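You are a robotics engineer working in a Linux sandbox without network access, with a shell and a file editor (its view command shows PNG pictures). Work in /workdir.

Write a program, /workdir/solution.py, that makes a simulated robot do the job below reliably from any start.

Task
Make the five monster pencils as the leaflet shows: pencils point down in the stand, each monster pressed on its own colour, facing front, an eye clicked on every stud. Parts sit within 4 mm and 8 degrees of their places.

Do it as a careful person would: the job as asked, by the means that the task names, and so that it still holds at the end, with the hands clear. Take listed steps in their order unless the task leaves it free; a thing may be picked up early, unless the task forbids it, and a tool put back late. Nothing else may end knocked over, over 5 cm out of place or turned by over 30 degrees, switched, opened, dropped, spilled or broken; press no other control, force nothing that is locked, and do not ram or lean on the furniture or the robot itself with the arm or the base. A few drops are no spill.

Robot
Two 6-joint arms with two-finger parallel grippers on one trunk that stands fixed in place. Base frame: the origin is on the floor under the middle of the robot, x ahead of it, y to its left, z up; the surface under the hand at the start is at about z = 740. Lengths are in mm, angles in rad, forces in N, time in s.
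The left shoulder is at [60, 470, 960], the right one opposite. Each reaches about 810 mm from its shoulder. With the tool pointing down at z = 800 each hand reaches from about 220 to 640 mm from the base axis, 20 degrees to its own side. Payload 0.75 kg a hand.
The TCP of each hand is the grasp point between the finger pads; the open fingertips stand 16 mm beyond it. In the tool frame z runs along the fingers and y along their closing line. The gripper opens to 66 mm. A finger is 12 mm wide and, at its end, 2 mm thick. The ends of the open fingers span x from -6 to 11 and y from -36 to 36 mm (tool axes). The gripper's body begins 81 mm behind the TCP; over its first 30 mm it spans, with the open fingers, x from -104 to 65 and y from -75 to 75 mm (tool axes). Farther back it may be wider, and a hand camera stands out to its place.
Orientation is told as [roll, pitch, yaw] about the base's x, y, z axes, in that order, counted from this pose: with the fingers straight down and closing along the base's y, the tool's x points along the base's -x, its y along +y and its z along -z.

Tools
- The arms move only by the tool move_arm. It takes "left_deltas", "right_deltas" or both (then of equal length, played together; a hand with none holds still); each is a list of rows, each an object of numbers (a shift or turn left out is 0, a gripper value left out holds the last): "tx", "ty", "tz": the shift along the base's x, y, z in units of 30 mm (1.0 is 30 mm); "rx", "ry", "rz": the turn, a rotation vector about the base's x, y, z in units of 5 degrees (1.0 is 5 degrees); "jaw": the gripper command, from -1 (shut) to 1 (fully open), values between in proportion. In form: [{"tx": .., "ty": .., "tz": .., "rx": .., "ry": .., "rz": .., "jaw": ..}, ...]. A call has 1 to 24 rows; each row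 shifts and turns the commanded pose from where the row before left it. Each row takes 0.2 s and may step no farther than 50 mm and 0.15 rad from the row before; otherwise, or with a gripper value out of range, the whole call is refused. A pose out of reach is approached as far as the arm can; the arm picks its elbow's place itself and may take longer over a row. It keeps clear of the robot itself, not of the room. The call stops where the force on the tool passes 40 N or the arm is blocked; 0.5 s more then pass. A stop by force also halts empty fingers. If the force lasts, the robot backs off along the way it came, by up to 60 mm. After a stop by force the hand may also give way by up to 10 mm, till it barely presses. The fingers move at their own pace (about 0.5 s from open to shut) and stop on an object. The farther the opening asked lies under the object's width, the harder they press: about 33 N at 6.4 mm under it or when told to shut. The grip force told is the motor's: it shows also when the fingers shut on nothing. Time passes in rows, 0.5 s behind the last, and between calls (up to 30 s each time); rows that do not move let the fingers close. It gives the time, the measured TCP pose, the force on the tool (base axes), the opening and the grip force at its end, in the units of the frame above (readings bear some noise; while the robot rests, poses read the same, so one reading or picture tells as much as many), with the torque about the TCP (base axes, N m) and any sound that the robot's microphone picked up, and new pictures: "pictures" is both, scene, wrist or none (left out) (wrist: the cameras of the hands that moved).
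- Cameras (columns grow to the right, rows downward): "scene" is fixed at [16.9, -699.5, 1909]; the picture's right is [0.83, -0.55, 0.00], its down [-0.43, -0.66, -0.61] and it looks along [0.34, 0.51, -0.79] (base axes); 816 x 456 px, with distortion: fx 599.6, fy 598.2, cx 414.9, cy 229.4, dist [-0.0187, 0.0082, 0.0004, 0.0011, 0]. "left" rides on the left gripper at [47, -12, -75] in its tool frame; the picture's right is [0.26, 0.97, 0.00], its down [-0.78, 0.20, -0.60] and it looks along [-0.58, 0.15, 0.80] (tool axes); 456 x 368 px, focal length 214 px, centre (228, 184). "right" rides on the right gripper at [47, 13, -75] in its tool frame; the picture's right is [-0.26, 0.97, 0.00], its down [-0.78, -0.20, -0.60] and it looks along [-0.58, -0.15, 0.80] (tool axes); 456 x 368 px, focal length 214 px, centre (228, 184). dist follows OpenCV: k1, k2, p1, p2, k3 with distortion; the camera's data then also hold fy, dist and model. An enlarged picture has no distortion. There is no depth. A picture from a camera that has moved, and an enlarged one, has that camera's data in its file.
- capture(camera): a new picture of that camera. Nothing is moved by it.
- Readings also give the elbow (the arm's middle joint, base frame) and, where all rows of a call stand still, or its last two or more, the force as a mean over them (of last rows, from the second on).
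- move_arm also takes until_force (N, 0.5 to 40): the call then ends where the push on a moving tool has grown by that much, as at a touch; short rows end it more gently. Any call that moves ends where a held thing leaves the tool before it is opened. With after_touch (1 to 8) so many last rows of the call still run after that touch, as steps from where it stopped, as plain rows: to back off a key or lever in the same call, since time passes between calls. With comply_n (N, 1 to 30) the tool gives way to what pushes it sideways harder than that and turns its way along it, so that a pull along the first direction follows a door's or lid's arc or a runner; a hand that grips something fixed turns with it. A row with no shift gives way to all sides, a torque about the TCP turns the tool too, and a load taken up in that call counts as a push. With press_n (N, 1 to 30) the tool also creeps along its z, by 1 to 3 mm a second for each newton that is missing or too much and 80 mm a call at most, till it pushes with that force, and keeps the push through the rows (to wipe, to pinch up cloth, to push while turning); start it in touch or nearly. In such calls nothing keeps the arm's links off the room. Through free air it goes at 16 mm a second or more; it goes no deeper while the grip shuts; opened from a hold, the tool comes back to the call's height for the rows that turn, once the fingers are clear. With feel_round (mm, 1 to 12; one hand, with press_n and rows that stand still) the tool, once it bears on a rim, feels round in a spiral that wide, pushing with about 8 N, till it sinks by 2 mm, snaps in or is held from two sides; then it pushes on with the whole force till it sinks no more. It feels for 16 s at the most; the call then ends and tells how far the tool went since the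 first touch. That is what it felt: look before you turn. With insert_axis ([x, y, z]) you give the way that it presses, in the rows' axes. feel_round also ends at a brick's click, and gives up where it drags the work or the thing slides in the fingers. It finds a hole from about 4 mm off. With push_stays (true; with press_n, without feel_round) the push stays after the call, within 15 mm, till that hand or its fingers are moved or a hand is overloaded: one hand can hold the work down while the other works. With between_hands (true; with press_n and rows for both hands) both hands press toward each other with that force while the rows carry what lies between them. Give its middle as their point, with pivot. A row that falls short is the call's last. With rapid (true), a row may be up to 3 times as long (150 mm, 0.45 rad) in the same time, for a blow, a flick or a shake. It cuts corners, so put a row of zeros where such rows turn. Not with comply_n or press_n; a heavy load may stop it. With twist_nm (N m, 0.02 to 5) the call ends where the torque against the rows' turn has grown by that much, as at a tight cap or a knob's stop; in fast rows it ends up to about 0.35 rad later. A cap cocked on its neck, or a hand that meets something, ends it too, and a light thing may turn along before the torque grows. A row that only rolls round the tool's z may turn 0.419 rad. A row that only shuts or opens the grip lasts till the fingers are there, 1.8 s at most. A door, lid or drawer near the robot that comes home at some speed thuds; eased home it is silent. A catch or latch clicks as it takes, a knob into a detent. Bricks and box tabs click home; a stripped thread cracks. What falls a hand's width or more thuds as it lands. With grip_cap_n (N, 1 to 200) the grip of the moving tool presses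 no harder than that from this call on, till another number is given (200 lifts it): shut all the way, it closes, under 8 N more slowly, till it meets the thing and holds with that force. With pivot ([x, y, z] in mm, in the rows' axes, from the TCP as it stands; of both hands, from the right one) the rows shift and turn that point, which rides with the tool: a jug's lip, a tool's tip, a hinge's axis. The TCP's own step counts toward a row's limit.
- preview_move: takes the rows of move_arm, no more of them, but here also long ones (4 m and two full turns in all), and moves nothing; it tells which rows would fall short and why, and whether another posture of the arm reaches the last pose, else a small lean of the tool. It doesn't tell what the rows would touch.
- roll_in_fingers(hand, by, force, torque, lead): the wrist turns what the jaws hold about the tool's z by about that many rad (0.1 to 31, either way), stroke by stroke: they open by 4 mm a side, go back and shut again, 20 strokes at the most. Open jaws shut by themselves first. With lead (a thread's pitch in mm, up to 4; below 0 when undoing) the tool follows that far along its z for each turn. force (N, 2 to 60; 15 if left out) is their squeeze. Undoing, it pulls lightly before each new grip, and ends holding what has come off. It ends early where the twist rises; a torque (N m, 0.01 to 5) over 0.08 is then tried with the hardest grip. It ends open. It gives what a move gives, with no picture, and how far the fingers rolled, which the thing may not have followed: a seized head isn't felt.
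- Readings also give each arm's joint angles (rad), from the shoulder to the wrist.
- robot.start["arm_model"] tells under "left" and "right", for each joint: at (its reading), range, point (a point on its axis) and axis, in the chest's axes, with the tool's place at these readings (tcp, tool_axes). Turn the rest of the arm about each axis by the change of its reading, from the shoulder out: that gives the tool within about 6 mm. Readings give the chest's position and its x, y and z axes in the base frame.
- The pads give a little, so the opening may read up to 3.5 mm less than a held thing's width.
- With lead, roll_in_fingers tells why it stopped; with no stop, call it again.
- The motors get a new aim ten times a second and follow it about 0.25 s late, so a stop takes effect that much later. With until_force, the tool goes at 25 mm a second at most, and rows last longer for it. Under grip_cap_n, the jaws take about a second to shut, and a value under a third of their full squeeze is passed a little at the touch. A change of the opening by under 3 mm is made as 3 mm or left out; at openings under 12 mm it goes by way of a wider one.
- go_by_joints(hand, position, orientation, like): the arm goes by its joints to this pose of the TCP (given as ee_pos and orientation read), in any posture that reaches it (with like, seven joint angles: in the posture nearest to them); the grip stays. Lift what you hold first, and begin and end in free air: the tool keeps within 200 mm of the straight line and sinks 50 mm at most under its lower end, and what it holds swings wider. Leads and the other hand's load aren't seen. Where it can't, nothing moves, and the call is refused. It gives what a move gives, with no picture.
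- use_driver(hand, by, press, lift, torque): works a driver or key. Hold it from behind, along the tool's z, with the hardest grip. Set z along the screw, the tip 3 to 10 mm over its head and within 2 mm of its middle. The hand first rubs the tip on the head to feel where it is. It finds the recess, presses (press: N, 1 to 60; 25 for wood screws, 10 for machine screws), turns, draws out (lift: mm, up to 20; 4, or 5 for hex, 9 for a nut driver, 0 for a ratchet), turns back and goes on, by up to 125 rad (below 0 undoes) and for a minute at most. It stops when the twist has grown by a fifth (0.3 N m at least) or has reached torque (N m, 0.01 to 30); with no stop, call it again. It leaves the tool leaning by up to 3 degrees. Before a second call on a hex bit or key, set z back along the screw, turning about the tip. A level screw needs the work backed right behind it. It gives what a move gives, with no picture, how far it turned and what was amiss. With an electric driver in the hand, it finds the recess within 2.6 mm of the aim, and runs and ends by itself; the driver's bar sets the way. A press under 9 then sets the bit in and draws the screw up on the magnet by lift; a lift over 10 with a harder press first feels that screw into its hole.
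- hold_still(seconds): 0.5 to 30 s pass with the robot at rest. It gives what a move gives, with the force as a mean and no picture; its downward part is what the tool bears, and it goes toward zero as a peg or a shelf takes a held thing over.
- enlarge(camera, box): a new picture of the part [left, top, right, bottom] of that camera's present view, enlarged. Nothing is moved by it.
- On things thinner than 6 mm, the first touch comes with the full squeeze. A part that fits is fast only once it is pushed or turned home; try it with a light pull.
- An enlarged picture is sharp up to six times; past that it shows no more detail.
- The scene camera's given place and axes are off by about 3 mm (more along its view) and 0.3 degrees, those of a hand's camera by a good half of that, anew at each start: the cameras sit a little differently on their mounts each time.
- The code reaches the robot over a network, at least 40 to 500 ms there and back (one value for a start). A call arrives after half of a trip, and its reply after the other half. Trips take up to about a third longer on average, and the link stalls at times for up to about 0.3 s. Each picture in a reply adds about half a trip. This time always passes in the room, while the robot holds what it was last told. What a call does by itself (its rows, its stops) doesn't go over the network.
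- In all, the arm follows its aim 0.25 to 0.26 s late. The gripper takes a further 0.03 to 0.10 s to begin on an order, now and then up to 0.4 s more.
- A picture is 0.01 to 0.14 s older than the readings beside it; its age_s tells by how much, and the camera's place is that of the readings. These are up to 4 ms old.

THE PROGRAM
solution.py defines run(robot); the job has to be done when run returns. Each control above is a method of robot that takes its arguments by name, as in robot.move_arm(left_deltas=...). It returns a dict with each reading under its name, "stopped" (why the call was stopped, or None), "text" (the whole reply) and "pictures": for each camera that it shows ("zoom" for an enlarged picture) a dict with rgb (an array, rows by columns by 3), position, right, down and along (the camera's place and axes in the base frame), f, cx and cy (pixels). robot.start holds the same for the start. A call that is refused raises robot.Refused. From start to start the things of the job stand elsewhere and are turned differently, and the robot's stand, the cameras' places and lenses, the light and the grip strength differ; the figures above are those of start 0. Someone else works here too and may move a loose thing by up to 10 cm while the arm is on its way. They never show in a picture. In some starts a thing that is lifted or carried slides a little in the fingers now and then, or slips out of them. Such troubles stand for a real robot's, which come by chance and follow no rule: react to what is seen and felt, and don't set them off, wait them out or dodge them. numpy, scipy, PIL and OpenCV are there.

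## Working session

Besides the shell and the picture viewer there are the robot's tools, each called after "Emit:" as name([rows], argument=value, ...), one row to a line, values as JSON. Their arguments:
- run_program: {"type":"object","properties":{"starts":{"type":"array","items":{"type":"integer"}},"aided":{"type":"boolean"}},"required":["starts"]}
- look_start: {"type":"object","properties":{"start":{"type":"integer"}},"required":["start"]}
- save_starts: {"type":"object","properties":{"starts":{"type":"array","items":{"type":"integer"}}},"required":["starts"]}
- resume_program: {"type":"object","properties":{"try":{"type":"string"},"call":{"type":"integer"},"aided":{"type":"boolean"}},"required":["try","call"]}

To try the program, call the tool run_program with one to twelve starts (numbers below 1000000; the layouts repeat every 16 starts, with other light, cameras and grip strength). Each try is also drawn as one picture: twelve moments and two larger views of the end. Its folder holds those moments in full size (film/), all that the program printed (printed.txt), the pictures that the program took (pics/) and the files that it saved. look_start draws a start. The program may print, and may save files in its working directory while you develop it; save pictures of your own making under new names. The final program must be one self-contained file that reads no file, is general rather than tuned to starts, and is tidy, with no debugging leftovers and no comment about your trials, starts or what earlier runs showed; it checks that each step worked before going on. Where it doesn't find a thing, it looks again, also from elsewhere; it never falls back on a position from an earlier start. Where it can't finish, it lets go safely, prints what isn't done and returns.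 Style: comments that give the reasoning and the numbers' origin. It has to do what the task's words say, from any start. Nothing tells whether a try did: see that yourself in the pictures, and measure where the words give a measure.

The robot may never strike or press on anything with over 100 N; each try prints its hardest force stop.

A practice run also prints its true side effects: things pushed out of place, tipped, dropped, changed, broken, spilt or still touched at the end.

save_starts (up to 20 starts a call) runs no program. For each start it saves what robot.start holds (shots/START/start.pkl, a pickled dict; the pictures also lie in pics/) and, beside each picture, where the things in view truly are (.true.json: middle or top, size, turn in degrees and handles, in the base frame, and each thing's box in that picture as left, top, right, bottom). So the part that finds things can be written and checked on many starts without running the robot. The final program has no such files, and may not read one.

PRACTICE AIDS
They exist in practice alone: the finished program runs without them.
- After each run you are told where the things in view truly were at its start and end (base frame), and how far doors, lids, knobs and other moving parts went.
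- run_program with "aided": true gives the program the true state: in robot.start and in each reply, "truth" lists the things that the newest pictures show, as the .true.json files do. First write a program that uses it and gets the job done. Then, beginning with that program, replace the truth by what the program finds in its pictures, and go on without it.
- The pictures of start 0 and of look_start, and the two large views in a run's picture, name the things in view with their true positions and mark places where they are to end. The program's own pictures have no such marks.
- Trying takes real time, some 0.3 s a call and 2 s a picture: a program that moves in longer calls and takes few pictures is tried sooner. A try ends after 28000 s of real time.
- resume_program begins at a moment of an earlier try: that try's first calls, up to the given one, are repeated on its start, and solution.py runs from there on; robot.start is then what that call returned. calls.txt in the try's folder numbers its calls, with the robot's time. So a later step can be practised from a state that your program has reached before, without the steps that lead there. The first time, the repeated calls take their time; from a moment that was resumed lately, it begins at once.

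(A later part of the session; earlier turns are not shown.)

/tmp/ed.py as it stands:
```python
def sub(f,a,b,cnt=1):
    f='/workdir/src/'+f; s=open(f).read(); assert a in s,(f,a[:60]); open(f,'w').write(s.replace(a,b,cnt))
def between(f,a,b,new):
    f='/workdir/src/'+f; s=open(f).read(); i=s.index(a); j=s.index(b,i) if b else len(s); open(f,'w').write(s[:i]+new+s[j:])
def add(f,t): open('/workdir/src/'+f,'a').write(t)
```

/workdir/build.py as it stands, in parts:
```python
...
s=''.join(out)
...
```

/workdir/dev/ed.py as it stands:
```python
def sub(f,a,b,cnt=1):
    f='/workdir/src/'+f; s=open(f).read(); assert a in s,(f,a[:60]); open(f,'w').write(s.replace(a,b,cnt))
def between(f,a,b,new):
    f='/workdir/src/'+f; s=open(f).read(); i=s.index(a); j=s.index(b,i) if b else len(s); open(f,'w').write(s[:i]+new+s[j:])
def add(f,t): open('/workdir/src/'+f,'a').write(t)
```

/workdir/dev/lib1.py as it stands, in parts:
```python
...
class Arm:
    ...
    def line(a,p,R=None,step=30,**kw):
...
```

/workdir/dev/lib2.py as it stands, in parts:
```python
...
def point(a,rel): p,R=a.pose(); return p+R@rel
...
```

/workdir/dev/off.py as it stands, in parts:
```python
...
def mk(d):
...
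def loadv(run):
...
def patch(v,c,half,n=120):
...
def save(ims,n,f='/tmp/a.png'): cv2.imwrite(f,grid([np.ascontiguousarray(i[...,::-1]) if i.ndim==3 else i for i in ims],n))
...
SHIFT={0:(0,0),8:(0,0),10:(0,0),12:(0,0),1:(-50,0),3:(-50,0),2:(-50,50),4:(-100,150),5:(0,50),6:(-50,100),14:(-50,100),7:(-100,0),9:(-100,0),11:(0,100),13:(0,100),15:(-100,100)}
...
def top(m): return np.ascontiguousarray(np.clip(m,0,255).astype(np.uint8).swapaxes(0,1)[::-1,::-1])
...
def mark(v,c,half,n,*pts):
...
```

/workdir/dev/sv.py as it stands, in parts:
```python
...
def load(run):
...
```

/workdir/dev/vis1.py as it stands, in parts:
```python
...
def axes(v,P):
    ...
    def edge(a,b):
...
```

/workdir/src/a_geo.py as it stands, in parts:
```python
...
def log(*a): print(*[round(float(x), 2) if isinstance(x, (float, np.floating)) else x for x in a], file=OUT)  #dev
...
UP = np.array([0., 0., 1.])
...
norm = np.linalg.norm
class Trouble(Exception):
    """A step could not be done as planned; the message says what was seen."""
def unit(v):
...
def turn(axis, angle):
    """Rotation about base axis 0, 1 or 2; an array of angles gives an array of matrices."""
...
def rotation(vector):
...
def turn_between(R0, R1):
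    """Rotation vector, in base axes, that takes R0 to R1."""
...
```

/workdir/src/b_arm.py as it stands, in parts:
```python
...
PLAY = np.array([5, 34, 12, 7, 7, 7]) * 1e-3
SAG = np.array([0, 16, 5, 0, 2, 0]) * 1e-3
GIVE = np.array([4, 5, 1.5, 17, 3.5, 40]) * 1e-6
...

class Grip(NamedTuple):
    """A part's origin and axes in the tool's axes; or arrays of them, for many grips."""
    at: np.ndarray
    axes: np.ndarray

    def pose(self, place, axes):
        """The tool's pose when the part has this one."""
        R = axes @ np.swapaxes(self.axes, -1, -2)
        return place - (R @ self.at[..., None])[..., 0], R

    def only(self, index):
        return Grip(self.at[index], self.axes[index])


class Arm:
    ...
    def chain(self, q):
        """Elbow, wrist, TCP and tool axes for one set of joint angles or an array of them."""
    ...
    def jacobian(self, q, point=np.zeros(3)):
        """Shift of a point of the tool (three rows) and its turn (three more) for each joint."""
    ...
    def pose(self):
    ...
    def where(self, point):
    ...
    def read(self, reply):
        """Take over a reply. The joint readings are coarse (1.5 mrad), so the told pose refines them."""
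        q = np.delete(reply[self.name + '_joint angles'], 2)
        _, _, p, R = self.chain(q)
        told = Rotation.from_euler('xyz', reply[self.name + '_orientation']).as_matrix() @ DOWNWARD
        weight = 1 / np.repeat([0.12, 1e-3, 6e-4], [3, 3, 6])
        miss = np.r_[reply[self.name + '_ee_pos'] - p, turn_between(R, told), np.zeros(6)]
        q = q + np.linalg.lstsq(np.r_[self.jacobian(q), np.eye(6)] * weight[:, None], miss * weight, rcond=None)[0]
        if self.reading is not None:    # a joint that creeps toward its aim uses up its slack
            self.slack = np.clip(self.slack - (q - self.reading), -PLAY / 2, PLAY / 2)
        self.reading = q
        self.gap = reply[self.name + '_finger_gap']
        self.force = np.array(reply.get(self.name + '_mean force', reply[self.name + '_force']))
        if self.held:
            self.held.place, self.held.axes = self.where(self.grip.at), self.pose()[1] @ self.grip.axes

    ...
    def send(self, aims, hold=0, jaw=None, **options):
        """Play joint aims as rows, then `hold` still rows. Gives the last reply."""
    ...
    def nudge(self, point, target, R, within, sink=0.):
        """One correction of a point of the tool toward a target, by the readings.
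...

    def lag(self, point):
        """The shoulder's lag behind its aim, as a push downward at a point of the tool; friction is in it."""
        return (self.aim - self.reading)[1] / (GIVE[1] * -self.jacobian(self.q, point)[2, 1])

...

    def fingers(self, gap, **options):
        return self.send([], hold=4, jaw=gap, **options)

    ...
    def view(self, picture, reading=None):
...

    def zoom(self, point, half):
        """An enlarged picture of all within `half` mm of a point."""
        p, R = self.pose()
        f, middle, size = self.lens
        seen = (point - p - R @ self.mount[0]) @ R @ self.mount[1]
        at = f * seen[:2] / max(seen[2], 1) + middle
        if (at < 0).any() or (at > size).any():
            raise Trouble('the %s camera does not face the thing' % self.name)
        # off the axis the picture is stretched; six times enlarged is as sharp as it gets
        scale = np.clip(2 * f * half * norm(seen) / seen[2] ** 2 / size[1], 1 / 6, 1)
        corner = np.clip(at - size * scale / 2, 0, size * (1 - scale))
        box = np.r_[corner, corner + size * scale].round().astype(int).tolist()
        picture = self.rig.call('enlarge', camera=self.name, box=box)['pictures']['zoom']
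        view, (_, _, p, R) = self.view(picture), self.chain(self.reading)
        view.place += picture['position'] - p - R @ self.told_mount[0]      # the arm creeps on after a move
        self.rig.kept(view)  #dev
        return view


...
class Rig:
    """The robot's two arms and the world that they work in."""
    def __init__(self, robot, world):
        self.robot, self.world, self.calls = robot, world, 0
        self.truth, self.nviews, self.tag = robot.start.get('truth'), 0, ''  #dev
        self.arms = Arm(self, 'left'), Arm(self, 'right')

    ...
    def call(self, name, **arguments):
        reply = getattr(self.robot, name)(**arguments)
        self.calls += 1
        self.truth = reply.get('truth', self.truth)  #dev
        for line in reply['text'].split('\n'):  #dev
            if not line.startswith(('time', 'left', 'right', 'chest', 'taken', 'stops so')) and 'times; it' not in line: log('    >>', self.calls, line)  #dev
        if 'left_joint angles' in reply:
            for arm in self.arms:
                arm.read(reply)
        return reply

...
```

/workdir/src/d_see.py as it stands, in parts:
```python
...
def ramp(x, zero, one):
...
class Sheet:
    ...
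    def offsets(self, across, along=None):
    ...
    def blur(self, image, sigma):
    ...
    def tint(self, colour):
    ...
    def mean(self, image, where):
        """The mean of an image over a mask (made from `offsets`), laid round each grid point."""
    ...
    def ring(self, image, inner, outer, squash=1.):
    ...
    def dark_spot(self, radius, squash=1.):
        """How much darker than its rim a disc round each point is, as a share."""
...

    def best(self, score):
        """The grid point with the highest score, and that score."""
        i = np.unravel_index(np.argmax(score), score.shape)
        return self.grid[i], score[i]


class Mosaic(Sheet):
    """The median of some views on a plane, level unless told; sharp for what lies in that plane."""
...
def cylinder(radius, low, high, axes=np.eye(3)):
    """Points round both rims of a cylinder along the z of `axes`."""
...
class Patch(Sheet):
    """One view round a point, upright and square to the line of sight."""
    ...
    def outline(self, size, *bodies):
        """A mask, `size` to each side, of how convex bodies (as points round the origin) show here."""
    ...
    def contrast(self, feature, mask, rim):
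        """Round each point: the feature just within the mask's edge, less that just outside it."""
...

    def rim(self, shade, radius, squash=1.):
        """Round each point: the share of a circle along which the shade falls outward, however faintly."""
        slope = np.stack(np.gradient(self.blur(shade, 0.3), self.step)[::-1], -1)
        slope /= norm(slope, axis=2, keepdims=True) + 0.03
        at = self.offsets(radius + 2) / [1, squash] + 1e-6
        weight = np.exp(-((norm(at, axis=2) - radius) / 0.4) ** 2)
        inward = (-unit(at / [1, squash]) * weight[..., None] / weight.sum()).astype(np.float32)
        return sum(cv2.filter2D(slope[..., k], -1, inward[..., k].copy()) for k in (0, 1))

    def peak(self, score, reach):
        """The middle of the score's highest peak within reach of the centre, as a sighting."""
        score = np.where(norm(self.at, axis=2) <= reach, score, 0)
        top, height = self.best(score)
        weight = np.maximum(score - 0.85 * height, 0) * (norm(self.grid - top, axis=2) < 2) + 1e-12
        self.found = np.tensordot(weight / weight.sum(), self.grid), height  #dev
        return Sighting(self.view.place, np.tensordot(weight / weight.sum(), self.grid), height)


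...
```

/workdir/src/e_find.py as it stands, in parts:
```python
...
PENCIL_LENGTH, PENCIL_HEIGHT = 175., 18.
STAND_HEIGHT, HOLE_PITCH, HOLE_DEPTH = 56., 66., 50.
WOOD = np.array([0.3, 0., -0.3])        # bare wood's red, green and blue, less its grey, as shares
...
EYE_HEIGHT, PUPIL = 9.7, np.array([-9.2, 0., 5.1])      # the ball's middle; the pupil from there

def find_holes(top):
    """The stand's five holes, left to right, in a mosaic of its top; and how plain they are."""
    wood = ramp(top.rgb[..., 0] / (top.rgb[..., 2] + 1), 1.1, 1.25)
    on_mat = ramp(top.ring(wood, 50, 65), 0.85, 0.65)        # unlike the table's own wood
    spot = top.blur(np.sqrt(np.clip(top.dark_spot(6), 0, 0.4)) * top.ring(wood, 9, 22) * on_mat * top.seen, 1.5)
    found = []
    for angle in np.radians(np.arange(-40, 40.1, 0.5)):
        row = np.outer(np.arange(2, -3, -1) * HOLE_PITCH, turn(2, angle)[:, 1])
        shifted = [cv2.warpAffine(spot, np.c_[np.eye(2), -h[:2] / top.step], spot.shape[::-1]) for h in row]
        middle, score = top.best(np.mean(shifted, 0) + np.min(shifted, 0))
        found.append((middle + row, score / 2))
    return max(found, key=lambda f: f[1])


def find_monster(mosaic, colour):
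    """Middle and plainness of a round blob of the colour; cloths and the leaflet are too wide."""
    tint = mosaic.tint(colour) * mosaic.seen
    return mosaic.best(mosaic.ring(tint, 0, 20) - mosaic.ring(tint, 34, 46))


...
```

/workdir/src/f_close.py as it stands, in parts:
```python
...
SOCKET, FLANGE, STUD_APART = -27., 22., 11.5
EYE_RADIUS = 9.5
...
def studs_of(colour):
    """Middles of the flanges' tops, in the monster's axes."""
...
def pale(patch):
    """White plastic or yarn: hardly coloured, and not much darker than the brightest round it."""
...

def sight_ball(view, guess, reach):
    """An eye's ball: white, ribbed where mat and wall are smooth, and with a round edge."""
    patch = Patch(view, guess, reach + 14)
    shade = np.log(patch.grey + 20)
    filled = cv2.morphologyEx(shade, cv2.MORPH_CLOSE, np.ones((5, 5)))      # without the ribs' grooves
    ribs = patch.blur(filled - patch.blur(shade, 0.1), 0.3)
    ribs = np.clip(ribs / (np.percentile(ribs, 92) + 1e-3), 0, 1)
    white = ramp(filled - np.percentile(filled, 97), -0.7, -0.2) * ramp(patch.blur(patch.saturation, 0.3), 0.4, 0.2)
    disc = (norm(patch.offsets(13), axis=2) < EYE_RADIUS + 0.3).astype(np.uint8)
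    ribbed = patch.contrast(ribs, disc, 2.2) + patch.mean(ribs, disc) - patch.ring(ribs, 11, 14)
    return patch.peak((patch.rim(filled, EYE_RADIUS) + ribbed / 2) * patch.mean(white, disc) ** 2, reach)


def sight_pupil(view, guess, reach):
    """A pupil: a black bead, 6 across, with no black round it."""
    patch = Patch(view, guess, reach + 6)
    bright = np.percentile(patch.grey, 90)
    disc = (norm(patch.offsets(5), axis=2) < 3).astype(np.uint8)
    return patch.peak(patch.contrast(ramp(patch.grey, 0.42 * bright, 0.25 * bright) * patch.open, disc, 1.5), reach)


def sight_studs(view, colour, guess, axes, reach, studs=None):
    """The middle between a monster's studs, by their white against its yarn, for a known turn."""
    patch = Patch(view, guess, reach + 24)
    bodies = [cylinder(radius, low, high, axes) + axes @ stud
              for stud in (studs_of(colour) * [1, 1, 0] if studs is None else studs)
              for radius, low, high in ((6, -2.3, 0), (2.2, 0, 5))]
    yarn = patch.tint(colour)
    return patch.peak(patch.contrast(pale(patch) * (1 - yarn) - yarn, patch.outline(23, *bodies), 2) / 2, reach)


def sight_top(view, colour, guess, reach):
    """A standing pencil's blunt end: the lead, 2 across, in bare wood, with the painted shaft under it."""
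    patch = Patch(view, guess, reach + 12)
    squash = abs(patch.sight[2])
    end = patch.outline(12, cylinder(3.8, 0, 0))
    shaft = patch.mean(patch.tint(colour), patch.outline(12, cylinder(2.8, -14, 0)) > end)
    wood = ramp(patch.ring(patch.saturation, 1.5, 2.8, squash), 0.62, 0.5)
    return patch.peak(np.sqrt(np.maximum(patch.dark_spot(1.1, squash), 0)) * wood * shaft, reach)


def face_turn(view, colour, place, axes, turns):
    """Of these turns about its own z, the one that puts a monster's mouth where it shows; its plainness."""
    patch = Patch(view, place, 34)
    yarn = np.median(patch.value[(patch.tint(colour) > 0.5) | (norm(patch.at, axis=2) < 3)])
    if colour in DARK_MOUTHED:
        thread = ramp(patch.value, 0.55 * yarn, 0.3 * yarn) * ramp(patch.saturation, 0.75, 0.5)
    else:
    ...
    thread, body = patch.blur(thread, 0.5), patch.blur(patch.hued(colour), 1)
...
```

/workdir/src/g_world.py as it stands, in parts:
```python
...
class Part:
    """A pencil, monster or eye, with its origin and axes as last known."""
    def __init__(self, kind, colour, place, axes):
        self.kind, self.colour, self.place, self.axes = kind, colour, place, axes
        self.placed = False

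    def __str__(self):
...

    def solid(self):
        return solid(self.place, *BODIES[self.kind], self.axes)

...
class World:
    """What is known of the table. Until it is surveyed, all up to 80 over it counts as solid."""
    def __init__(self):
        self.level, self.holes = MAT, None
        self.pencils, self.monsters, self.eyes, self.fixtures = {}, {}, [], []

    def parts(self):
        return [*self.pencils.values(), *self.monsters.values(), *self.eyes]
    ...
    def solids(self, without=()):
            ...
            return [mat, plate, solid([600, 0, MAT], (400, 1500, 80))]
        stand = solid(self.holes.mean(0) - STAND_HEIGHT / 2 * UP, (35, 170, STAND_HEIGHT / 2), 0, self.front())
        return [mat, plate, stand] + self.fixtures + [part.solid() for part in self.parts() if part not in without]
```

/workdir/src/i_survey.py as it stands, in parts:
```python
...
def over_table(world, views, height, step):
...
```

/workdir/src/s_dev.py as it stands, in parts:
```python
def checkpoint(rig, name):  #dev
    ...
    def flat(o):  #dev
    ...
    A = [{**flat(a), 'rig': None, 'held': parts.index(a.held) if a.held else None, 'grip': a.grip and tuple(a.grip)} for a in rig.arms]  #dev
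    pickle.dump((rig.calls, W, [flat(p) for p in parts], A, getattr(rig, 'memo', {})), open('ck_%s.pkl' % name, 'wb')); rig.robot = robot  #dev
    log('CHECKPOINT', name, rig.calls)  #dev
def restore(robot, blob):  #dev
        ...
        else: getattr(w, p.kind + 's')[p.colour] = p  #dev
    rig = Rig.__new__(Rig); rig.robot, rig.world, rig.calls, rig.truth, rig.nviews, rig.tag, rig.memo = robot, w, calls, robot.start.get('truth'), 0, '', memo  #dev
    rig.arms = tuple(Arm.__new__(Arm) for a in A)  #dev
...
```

View /tmp/a.png

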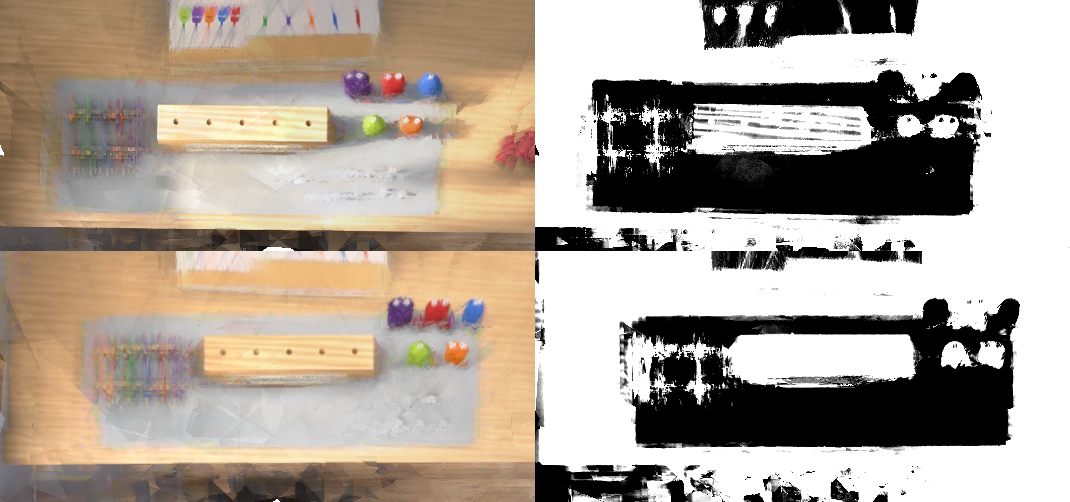

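```bash
cd /workdir; cat > /tmp/e.py <<'E'
exec(open('/workdir/dev/ed.py').read())
between('d_see.py',"    def rim(self","    def peak(","")
sub('d_see.py',"    def best(self, score):",'''    def rim(self, shade, mask, sigma, faint):
        """Round each point: the share of a mask's outline across which the shade falls outward.

        A fall of `faint` for each mm counts half, and no stronger one counts more than whole.
        """
        slope, inward = (np.array(np.gradient(self.blur(image, sigma), self.step)) for image in (shade, mask))
        slope, inward = slope / (norm(slope, axis=0) + faint), inward / norm(inward, axis=0).sum()
        return sum(cv2.filter2D(a, -1, b) for a, b in zip(slope, inward))

    def best(self, score):''')
sub('f_close.py',"patch.rim(filled, EYE_RADIUS)","patch.rim(filled, norm(patch.offsets(13), axis=2) < EYE_RADIUS, 0.3, 0.03)")
sub('e_find.py',"STAND_HEIGHT, HOLE_PITCH, HOLE_DEPTH = 56., 66., 50.","STAND_HEIGHT, STAND_HALF, HOLE_PITCH, HOLE_DEPTH = 56., np.array([35., 170.]), 66., 50.")
between('e_find.py',"def find_holes","def find_monster",'''def find_holes(top):
    """The stand's five holes, left to right, and its plainness, in a mosaic of its top.

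    That is an oblong of wood, lighter than the mat and the table, with the holes along its middle.
    """
    shade = np.log(top.rgb[..., 0] + 20)
    wood = ramp(top.rgb[..., 0] / (top.rgb[..., 2] + 1), 1.05, 1.15) * top.seen
    found = []
    for angle in np.radians(np.arange(-45, 45.1, 0.5)):
        oblong = ramp((np.abs(top.offsets(184) @ turn(2, angle)[:2, :2]) - STAND_HALF).max(2), 1, -1)
        middle, score = top.best(top.rim(shade, oblong, 2, 0.01) * top.mean(wood, oblong))
        found.append((middle + np.outer(np.arange(2, -3, -1) * HOLE_PITCH, turn(2, angle)[:, 1]), score))
    return max(found, key=lambda f: f[1])


''')
sub('g_world.py',"(35, 170, STAND_HEIGHT / 2)","(*STAND_HALF, STAND_HEIGHT / 2)")
E
python3 /tmp/e.py; python3 build.py; cat > /tmp/t.py <<'E'
exec(open('/workdir/dev/off.py').read())
import glob,time
for r in [f.split('/')[-2] for f in sorted(glob.glob('/workdir/runs/*/over.pkl'))]:
    V=[mk(d) for d in pickle.load(open(f'/workdir/runs/{r}/over.pkl','rb'))]
    w=World(); t=time.time(); m=over_table(w,V,STAND_HEIGHT,2); h,s=find_holes(m); t=time.time()-t; n=int(r.split('start')[1])
    res=[]
    for c in h:
        top_=Mosaic(V,c,22,0.5); p,sc=top_.best(top_.blur(top_.dark_spot(6),0.7)*(norm(top_.at,axis=2)<10)); res.append((p-c)[:2])
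    m.seen[norm(m.grid-h[2],axis=2)<190]=False
    print(r,h[2][:2]-SHIFT[n%16],round(s,2),'second',round(find_holes(m)[1],2),round(t,1),np.array(res).ravel())
E
python3 /tmp/t.py
```

```text
023_start0 [518.  23.] 0.6 second 0.4 5.2 [ 1.  -1.   1.  -1.   1.  -1.   0.  -1.   1.  -0.5]
023_start4 [526.  23.] 0.64 second 0.25 5.1 [ 1.   0.   1.5  0.   1.5  0.5  1.5 -0.5  1.   1. ]
023_start6 [520.  23.] 0.62 second 0.35 4.9 [ 1.  -0.5  1.  -0.5  0.   0.  -0.5  0.  -0.5  0. ]
023_start7 [522.  23.] 0.71 second 0.21 4.7 [ 1.5  0.   2.  -1.   2.  -1.   1.5 -1.   2.  -0.5]
026_start11 [532.  19.] 0.58 second 0.45 5.2 [ 1.5 -2.   1.5 -2.   1.  -1.5  1.  -0.5  1.   0. ]
026_start14 [524.  15.] 0.64 second 0.38 5.4 [3.  1.5 2.5 1.5 1.5 1.  1.  1.  0.  0. ]
026_start15 [528.  23.] 0.71 second 0.24 4.8 [-0.5 -0.5  0.  -0.5  0.5 -0.5  0.   0.   1.   0.5]
026_start2 [526.  15.] 0.67 second 0.44 4.7 [1.5 1.5 1.5 2.  0.  1.5 0.  1.  0.5 0.5]
026_start5 [516.  21.] 0.56 second 0.36 4.8 [ 1.   2.   1.   3.   1.   3.  -1.  -2.   1.  -2.5]
026_start9 [520.  17.] 0.71 second 0.27 5.2 [0.  0.5 1.  0.  0.5 0.  0.  0.  1.  0. ]
```

```bash
cd /workdir; grep -n -E "^==|monster \[|left " runs/029_start7/o.txt | cut -c1-200 | head -40; python3 dev/sv.py 029_start7 8 0.36
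```

```text
1:== red
3:  travel left [ 308.1  406.6 1049.2] 1 room 12.44
7:   monster [ 515.8 -277.1  791.1] 2.9 scores 0.52 0.47 0.31 miss 0.18
41:   left [ 429.8 -108.3  929.5] 0.64 ([419.0, -110.0, 929.0], 4.0, 2)
43:== blue
48:   monster [ 515.9 -352.1  791.5] -14.3 scores 0.95 0.47 0.37 miss 0.32
85:   left [428.6 -41.7 927.2] 0.55 ([429.0, -45.0, 929.0], 2.0, 2)
87:== orange
92:   monster [ 430.3 -314.5  790.7] -3.02 scores 0.71 0.5 0.13 miss 0.18
140:   left [425.7  23.2 927.6] 0.7 ([432.0, 20.0, 929.0], -1.0, 3)
142:== blue0
147:   monster [430.6 -40.4 926.9] 3.36 scores 0.95 0.42 0.39 miss 0.43
184:   left ('T', array([ 3.7,  3.6, -2.1]), -3, 2) ([428.0, -43.0, 929.0], 1.0, 2) ([428.0, -43.0, 961.0], 5.0, 2)
186:== red0
191:   monster [ 418.6 -106.4  926.4] 7.27 scores 0.69 0.35 0.35 miss 0.02
227:   left ('T', array([ 5. ,  3.1, -1.9]), 3, 2) ([419.0, -108.0, 929.0], 5.0, 2) ([416.0, -97.0, 961.0], 4.0, 2)
229:== red1
261:   left False ([418.0, -107.0, 973.0], 6.0, 4) ([417.0, -116.0, 1006.0], 6.0, 2)
263:== orange0
269:   monster [436.2  24.4 926.9] 1.44 scores 0.38 0.38 0.13 miss 0.01
300:   left ('T', array([ 0. ,  2.7, -1.9]), -2, 4) ([433.0, 24.0, 929.0], -2.0, 4) ([435.0, 35.0, 960.0], 4.0, 4)
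302:== orange1
382:   left False ([431.0, 23.0, 972.0], 2.0, 4) ([431.0, 14.0, 1004.0], 0.0, 2)
```

View /tmp/a.png

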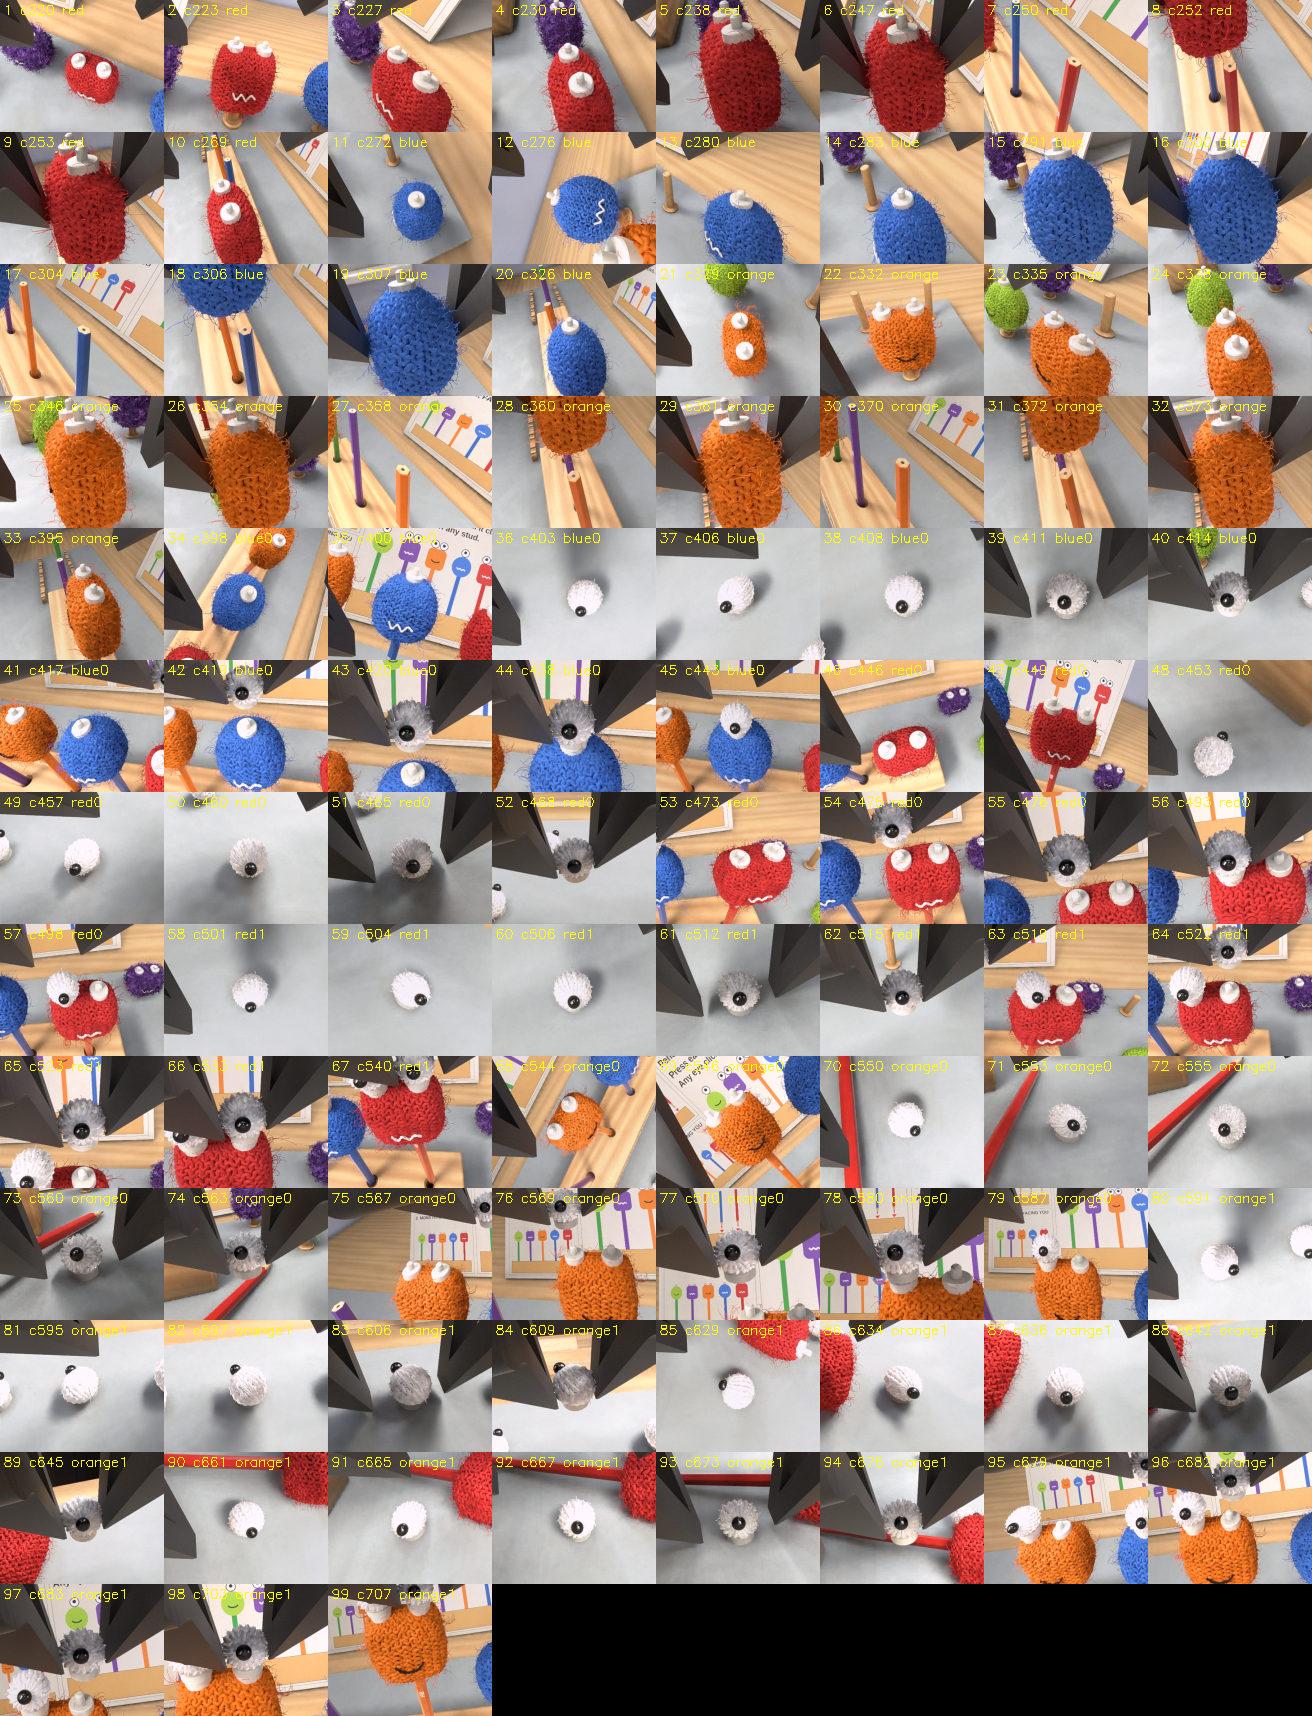

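```bash
cd /workdir; cp -r src /tmp/src_before; grep -h -E "hole|down \[|pencil line" runs/023_start*/o.txt | cut -c1-110 | head -36; cat > /tmp/e.py <<'E'
exec(open('/workdir/dev/ed.py').read())
# ---- arm
sub('b_arm.py',"class Grip(NamedTuple):",'''def way_out(R):
    """Straight up, as nearly as the plane between the pads allows."""
    return unit(UP - R[2, 1] * R[:, 1])


class Grip(NamedTuple):''')
between('b_arm.py',"    def lag(self","    def fingers(",'''    def give(self, point):
        """How far the shoulder gives for each newton that pushes a point of the tool upward."""
        return GIVE[1] * -self.jacobian(self.q, point)[2, 1]

    def lag(self, point):
        """The shoulder's lag behind its aim, as a push downward at a point of the tool; friction is in it."""
        return (self.aim - self.reading)[1] / self.give(point)

    def relax(self, point=np.zeros(3), friction=0.):
        """Aim at where the arm is, so that it pushes no more and stays when it lets go.

        `friction` is the lag at which the arm sank through free air.
        """
        self.slack, hang = np.array([0, PLAY[1] / 6, 0, 0, 0, 0]), -SAG
        hang[1] = friction * self.give(point) - PLAY[1] / 3
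        self.send(self.between(self.aim, self.reading + hang, 20), hold=1)

    def draw(self, point, way, far):
        """Raise a point of the tool by `far` along a line, keeping to it by the readings."""
        start, R = self.where(point), self.pose()[1]
        for _ in range(int(far / 6) + 4):
            risen = self.where(point)[2] - start[2]
            if risen > far:
                break
            self.nudge(point, start + way * (risen + 5) / way[2], R, (0.6, 0.6, 1, 0.012, 0.012, 0.03), -6)
            log('    draw', self.where(point) - start - way * (self.where(point)[2] - start[2]) / way[2], self.where(point)[2] - start[2], np.degrees(turn_between(R, self.pose()[1])), self.force)  #dev

''')
between('b_arm.py',"    def zoom(self","        corner = np.clip",'''    def pixel(self, q, point):
        """Where the camera shows a point, and how many pixels a mm is there (more off its axis)."""
        _, _, p, R = self.chain(q)
        seen = (((point - p)[..., None, :] @ R)[..., 0, :] - self.mount[0]) @ self.mount[1]
        (f, middle, _), deep = self.lens, np.maximum(seen[..., 2], 1)
        return f * seen[..., :2] / deep[..., None] + middle, f * norm(seen, axis=-1) / deep ** 2

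    def zoom(self, point, half):
        """An enlarged picture of all within `half` mm of a point."""
        (at, large), size = self.pixel(self.q, point), self.lens[2]
        if (at < 0).any() or (at > size).any():
            raise Trouble('the %s camera does not face the thing' % self.name)
        scale = np.clip(2 * half * large / size[1], 1 / 6, 1)      # six times enlarged is as sharp as it gets
''')
sub('b_arm.py',"        self.robot, self.world, self.calls = robot, world, 0\n","        self.robot, self.world, self.calls, self.heard = robot, world, 0, ''\n")
sub('b_arm.py',"""        reply = getattr(self.robot, name)(**arguments)
        self.calls += 1
""","""        try:
            reply = getattr(self.robot, name)(**arguments)
        except self.robot.Refused as refusal:
            raise Trouble('the robot refused: %s' % refusal) from refusal
        self.calls += 1
        self.heard += ''.join(line for line in reply['text'].splitlines() if line.startswith('heard'))
        self.time = reply.get('time', getattr(self, 'time', 0))  #dev
""")
sub('s_dev.py',"rig.tag, rig.memo = robot,","rig.tag, rig.memo, rig.heard = robot,"); sub('s_dev.py',"0, '', memo","0, '', memo, ''")
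sub('s_dev.py',"[flat(p) for p in parts]","[{**flat(p), 'eyes': {k: parts.index(e) for k, e in p.eyes.items()}} for p in parts]")
sub('s_dev.py',"    rig = Rig.__new__(Rig)","    for p in parts: p.eyes = {k: parts[i] for k, i in getattr(p, 'eyes', {}).items()}; p.known = getattr(p, 'known', False); p.faced = getattr(p, 'faced', False); p.checked = getattr(p, 'checked', False)  #dev\n    w.blanks = getattr(w, 'blanks', [])  #dev\n    rig = Rig.__new__(Rig)")
# ---- see
sub('d_see.py',"    def peak(self",'''    def seen_from(self, score, offset):
        """A score for a thing at this offset from a point, as a score for that point."""
        nearer = 1 / (1 + offset @ self.sight / norm(self.centre - self.view.place))
        shift = nearer * self.directions @ offset / self.step
        return cv2.warpAffine(score, np.c_[np.eye(2), -shift], score.shape[::-1])

    def peak(self''')
between('f_close.py',"def sight_ball","def sight_pupil",'''def ball_score(patch):
    """An eye's ball: white, ribbed where mat and wall are smooth, and with a round edge."""
    shade = np.log(patch.grey + 20)
    filled = cv2.morphologyEx(shade, cv2.MORPH_CLOSE, np.ones((5, 5)))      # without the ribs' grooves
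    undyed = ramp(patch.blur(patch.saturation, 0.3), 0.4, 0.2)
    ribs = patch.blur(filled - patch.blur(shade, 0.1), 0.3) * undyed
    ribs = np.clip(ribs / (np.percentile(ribs, 100 - 8 * min(1, 2000 / patch.step ** 2 / ribs.size)) + 1e-3), 0, 1)
    white = ramp(filled - np.percentile(filled, 97), -0.7, -0.2) * undyed
    from_middle = norm(patch.offsets(13), axis=2)
    disc = (from_middle < EYE_RADIUS + 0.3).astype(np.uint8)
    ribbed = patch.contrast(ribs, disc, 2.2) + patch.mean(ribs, disc) - patch.ring(ribs, 11, 14)
    return (patch.rim(filled, from_middle < EYE_RADIUS, 0.3, 0.03) + ribbed / 2) * patch.mean(white, disc) ** 2


def stud_score(patch, colour):
    """The middle of a stud's flange, 12 across under a pin 5 high, by its white against the yarn."""
    yarn, stud = patch.tint(colour), patch.outline(11, cylinder(6, -2.3, 0), cylinder(2.2, 0, 5))
    return patch.contrast(pale(patch) * (1 - yarn) - yarn, stud, 2) / 2


def sight_ball(view, guess, reach):
    patch = Patch(view, guess, reach + 14)
    return patch.peak(ball_score(patch), reach)


def sight_stud(view, colour, guess, reach):
    patch = Patch(view, guess, reach + 14)
    return patch.peak(stud_score(patch, colour), reach)


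def sight_crown(view, monster, guess, reach, turns=np.radians(np.arange(-12, 13, 4))):
    """The middle between a monster's studs, by these or by the eyes on them; and which turn fits."""
    patch, studs = Patch(view, guess, reach + 30), studs_of(monster.colour) * [1, 1, 0]
    scores = [ball_score(patch) if k in monster.eyes else stud_score(patch, monster.colour) for k in range(len(studs))]
    studs[list(monster.eyes), 2] = EYE_HEIGHT
    found = [(patch.peak(np.mean([patch.seen_from(score, turn(2, angle) @ monster.axes @ stud)
                                  for score, stud in zip(scores, studs)], 0), reach), angle)
             for angle in (turns if len(studs) > 1 else [0.])]
    return max(found, key=lambda f: f[0].score)


''')
between('f_close.py',"def sight_studs","def sight_top","")
sub('f_close.py',"def face_turn",'''def sight_shaft(view, colour, guess, reach):
    """The middle of a standing pencil, 7.5 thick, at the height of the guess."""
    patch = Patch(view, guess, reach + 10)
    across, along = np.abs(np.moveaxis(patch.offsets(8), -1, 0))
    paint = patch.tint(colour)
    score = patch.mean(paint, (across < 3.7) & (along < 6)) - patch.mean(paint, (across > 3.7) & (across < 6) & (along < 6))
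    return patch.peak(score * (np.abs(patch.at[..., 1]) < 0.1), reach)


def face_turn''')
# ---- world
sub('g_world.py',"        self.placed = False\n","""        self.known = False      # it has had a close look since it was last moved
        self.placed = False
        self.eyes, self.faced, self.checked = {}, False, False      # of a monster: its eyes, by stud
""")
sub('g_world.py',"    def solid(self):",'''    def move(self, place, axes):
        """Note a new pose; the eyes on a monster go along."""
        self.place, self.axes = place, axes
        for stud, eye in self.eyes.items():
            eye.move(self.stud(stud) + EYE_HEIGHT * axes[:, 2], axes)

    def stud(self, index):
        return self.place + self.axes @ studs_of(self.colour)[index]

    def bare_studs(self):
        return [k for k in range(len(studs_of(self.colour))) if k not in self.eyes]

    def solid(self):''')
sub('b_arm.py',"self.held.place, self.held.axes = self.where(self.grip.at), self.pose()[1] @ self.grip.axes","self.held.move(self.where(self.grip.at), self.pose()[1] @ self.grip.axes)")
sub('g_world.py',"self.fixtures = {}, {}, [], []\n","self.fixtures = {}, {}, [], []\n        self.blanks = []        # where an eye seemed to be and none was\n")
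E
python3 /tmp/e.py; python3 build.py
cat > /tmp/t.py <<'E'
exec(open('/workdir/dev/off.py').read())
V={v.n:v for v in loadv('029_start7')}
def M(c,p,a,eyes):
    m=Part('monster',c,np.array(p,float),turn(2,np.radians(a))); m.eyes={k:1 for k in eyes}; return m
B,R,O=(430.6,-40.4,926.9),(418.6,-106.4,926.4),(436.2,24.4,926.9)
ims=[]
for n,c,p,e in [(34,'blue',B,[]),(35,'blue',B,[]),(41,'blue',B,[]),(45,'blue',B,[0]),(46,'red',R,[]),(47,'red',R,[]),(53,'red',R,[]),(54,'red',R,[]),(57,'red',R,[0]),(63,'red',R,[0]),(64,'red',R,[0]),(68,'orange',O,[]),(69,'orange',O,[]),(75,'orange',O,[]),(76,'orange',O,[]),(79,'orange',O,[0]),(95,'orange',O,[0]),(96,'orange',O,[0])]:
    m=M(c,p,0,e); v=V[n]; t=time.time(); s,a=sight_crown(v,m,m.place+FLANGE*UP,16); t=time.time()-t
    m.place=s.point-FLANGE*UP; m.axes=turn(2,a); pts=[]; sc=[]
    for k in range(len(studs_of(c))):
        g=sight_ball(v,m.stud(k)+EYE_HEIGHT*UP,4) if k in e else sight_stud(v,c,m.stud(k),4); pts.append((g.point,9.5 if k in e else 1)); sc.append(round(float(g.score),2))
    sh=sight_shaft(v,c,m.place-38*UP,8); pts.append((sh.point,3.7))
    print(n,c,e,s.point-p,round(s.score,2),round(np.degrees(a)),sc,'shaft',round(sh.score,2),round(t,2))
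    if n in (35,47,69):
        z=unit(s.point-sh.point); ax=rotation(np.cross(UP,z)); print('   lean',np.degrees(z),[np.degrees(face_turn(v,c,s.point-FLANGE*A[:,2],A,np.radians(np.arange(-60,60,2)))[0]) for A in (np.eye(3),ax)])
    ims.append(mark(v,m.place+5*UP,50,260,*pts))
save(ims,6)
E
python3 /tmp/t.py
```

```text
   hole [-1.5  1.5  0. ] 0.36
   down [  0.1  -0.9 -47. ] [-4.5  2.2  4.3]
   hole [-1.  2.  0.] 0.4
   down [ -0.7  -2.7 -46.5] [ 0.9 -0.6 17.8]
   hole [0.  0.5 0. ] 0.43
   down [ -2.   -0.  -49.3] [-5.6  5.6  4.8]
   hole [-0.5  1.   0. ] 0.41
   down [ -1.1  -1.7 -47.1] [-7.   5.6  5.6]
   hole [0.5 0.5 0. ] 0.42
   down [ -1.4  -1.4 -47. ] [-4.9  1.3  3.3]
   hole [-0.5  0.5  0. ] 0.5
   down [  0.5  -0.4 -47.5] [-2.1  1.6  4.7]
   hole [0.5 0.5 0. ] 0.44
   down [  0.2  -1.1 -47. ] [-0.2  1.3 16.3]
   hole [0.5 0.  0. ] 0.49
   down [  0.9  -0.9 -46.8] [-2.8  5.1  3.5]
   hole [1. 0. 0.] 0.46
   down [ -4.8   0.4 -54.5] [11.  -5.  17.5]
   hole [-9.5 -0.5  0. ] 0.44
   down [ -0.5   0.8 -48.4] [-3.3  2.3  3.4]
   hole [-1.  1.  0.] 0.61
   down [  0.2  -1.3 -47.6] [-3.6  1.5  5.6]
   hole [0.  0.5 0. ] 0.56
   down [ -0.5  -0.8 -48.4] [ 0.5 -3.2  3.6]
   hole [0.5 1.  0. ] 0.59
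   down [  0.8  -1.3 -47.3] [-2.4 -0.2  3.1]
   hole [ 0.  -0.5  0. ] 0.39
   down [  0.    0.5 -47.6] [-1.7  5.6  2.9]
   hole [0.5 0.  0. ] 0.41
   down [ -0.6   0.7 -47. ] [-3.4  5.4  3.1]
   hole [0.5 0.  0. ] 0.49
   down [  0.1  -0.8 -45.5] [-2.4  4.8  3.3]
   hole [1. 1. 0.] 0.46
   down [  0.   -0.7 -47.6] [ 5.5 -3.8 15.8]
   hole [2.5 0.5 0. ] 0.42
   down [  0.9  -0.8 -45.8] [ 1.  -4.4 15.6]
34 blue [] [-0.1 -0.3 21.9] 0.96 0 [0.96] shaft 0.0 0.08
35 blue [] [ 0.1  0.4 22.3] 0.43 0 [0.43] shaft 0.46 0.06
   lean [-0.   1.4 57.3] [np.float64(4.607150224741147), np.float64(2.077753146878842)]
41 blue [] [-0.4  0.6 22.2] 0.79 0 [0.78] shaft 0.05 0.07
45 blue [0] [-1.1  1.4 21.6] 0.54 0 [0.73] shaft 0.0 0.1
46 red [] [-0.1  0.  22. ] 0.78 4 [0.94, 0.95] shaft 0.0 0.18
47 red [] [-0.  -0.1 21.9] 0.41 8 [0.39, 0.5] shaft 0.58 0.17
   lean [-0.1  1.4 57.3] [np.float64(7.234893008227912), np.float64(4.856243350484908)]
53 red [] [ 0.1 -0.5 22.3] 0.67 8 [0.86, 0.59] shaft 0.17 0.16
54 red [] [ 0.1  0.1 22. ] 0.64 8 [0.82, 0.77] shaft 0.03 0.18
57 red [0] [ 1.1  2.7 22.4] 0.59 4 [0.75, 0.75] shaft 0.03 0.26
63 red [0] [ 1.1  1.6 22.1] 0.56 8 [0.74, 0.68] shaft 0.12 0.21
64 red [0] [ 0.6  2.2 22.8] 0.6 8 [0.67, 0.81] shaft 0.04 0.27
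68 orange [] [ 0.  -0.1 22. ] 0.51 0 [0.66, 0.74] shaft 0.01 0.15
69 orange [] [ 0.   0.1 22.1] 0.39 4 [0.39, 0.46] shaft 0.51 0.17
   lean [-0.   0.5 57.3] [np.float64(1.4636624751359288), np.float64(0.5495504504661545)]
75 orange [] [-0.2  0.4 22.1] 0.54 -4 [0.53, 0.69] shaft 0.0 0.17
76 orange [] [-0.1  0.2 21.9] 0.42 0 [0.45, 0.53] shaft 0.04 0.17
79 orange [0] [-0.7  4.1 21.7] 0.56 -4 [0.49, 0.71] shaft 0.05 0.19
95 orange [0] [-0.6  3.3 24. ] 0.62 -4 [0.75, 0.62] shaft 0.15 0.2
96 orange [0] [ 0.   4.8 22.9] 0.61 -4 [0.55, 0.68] shaft 0.04 0.2
```

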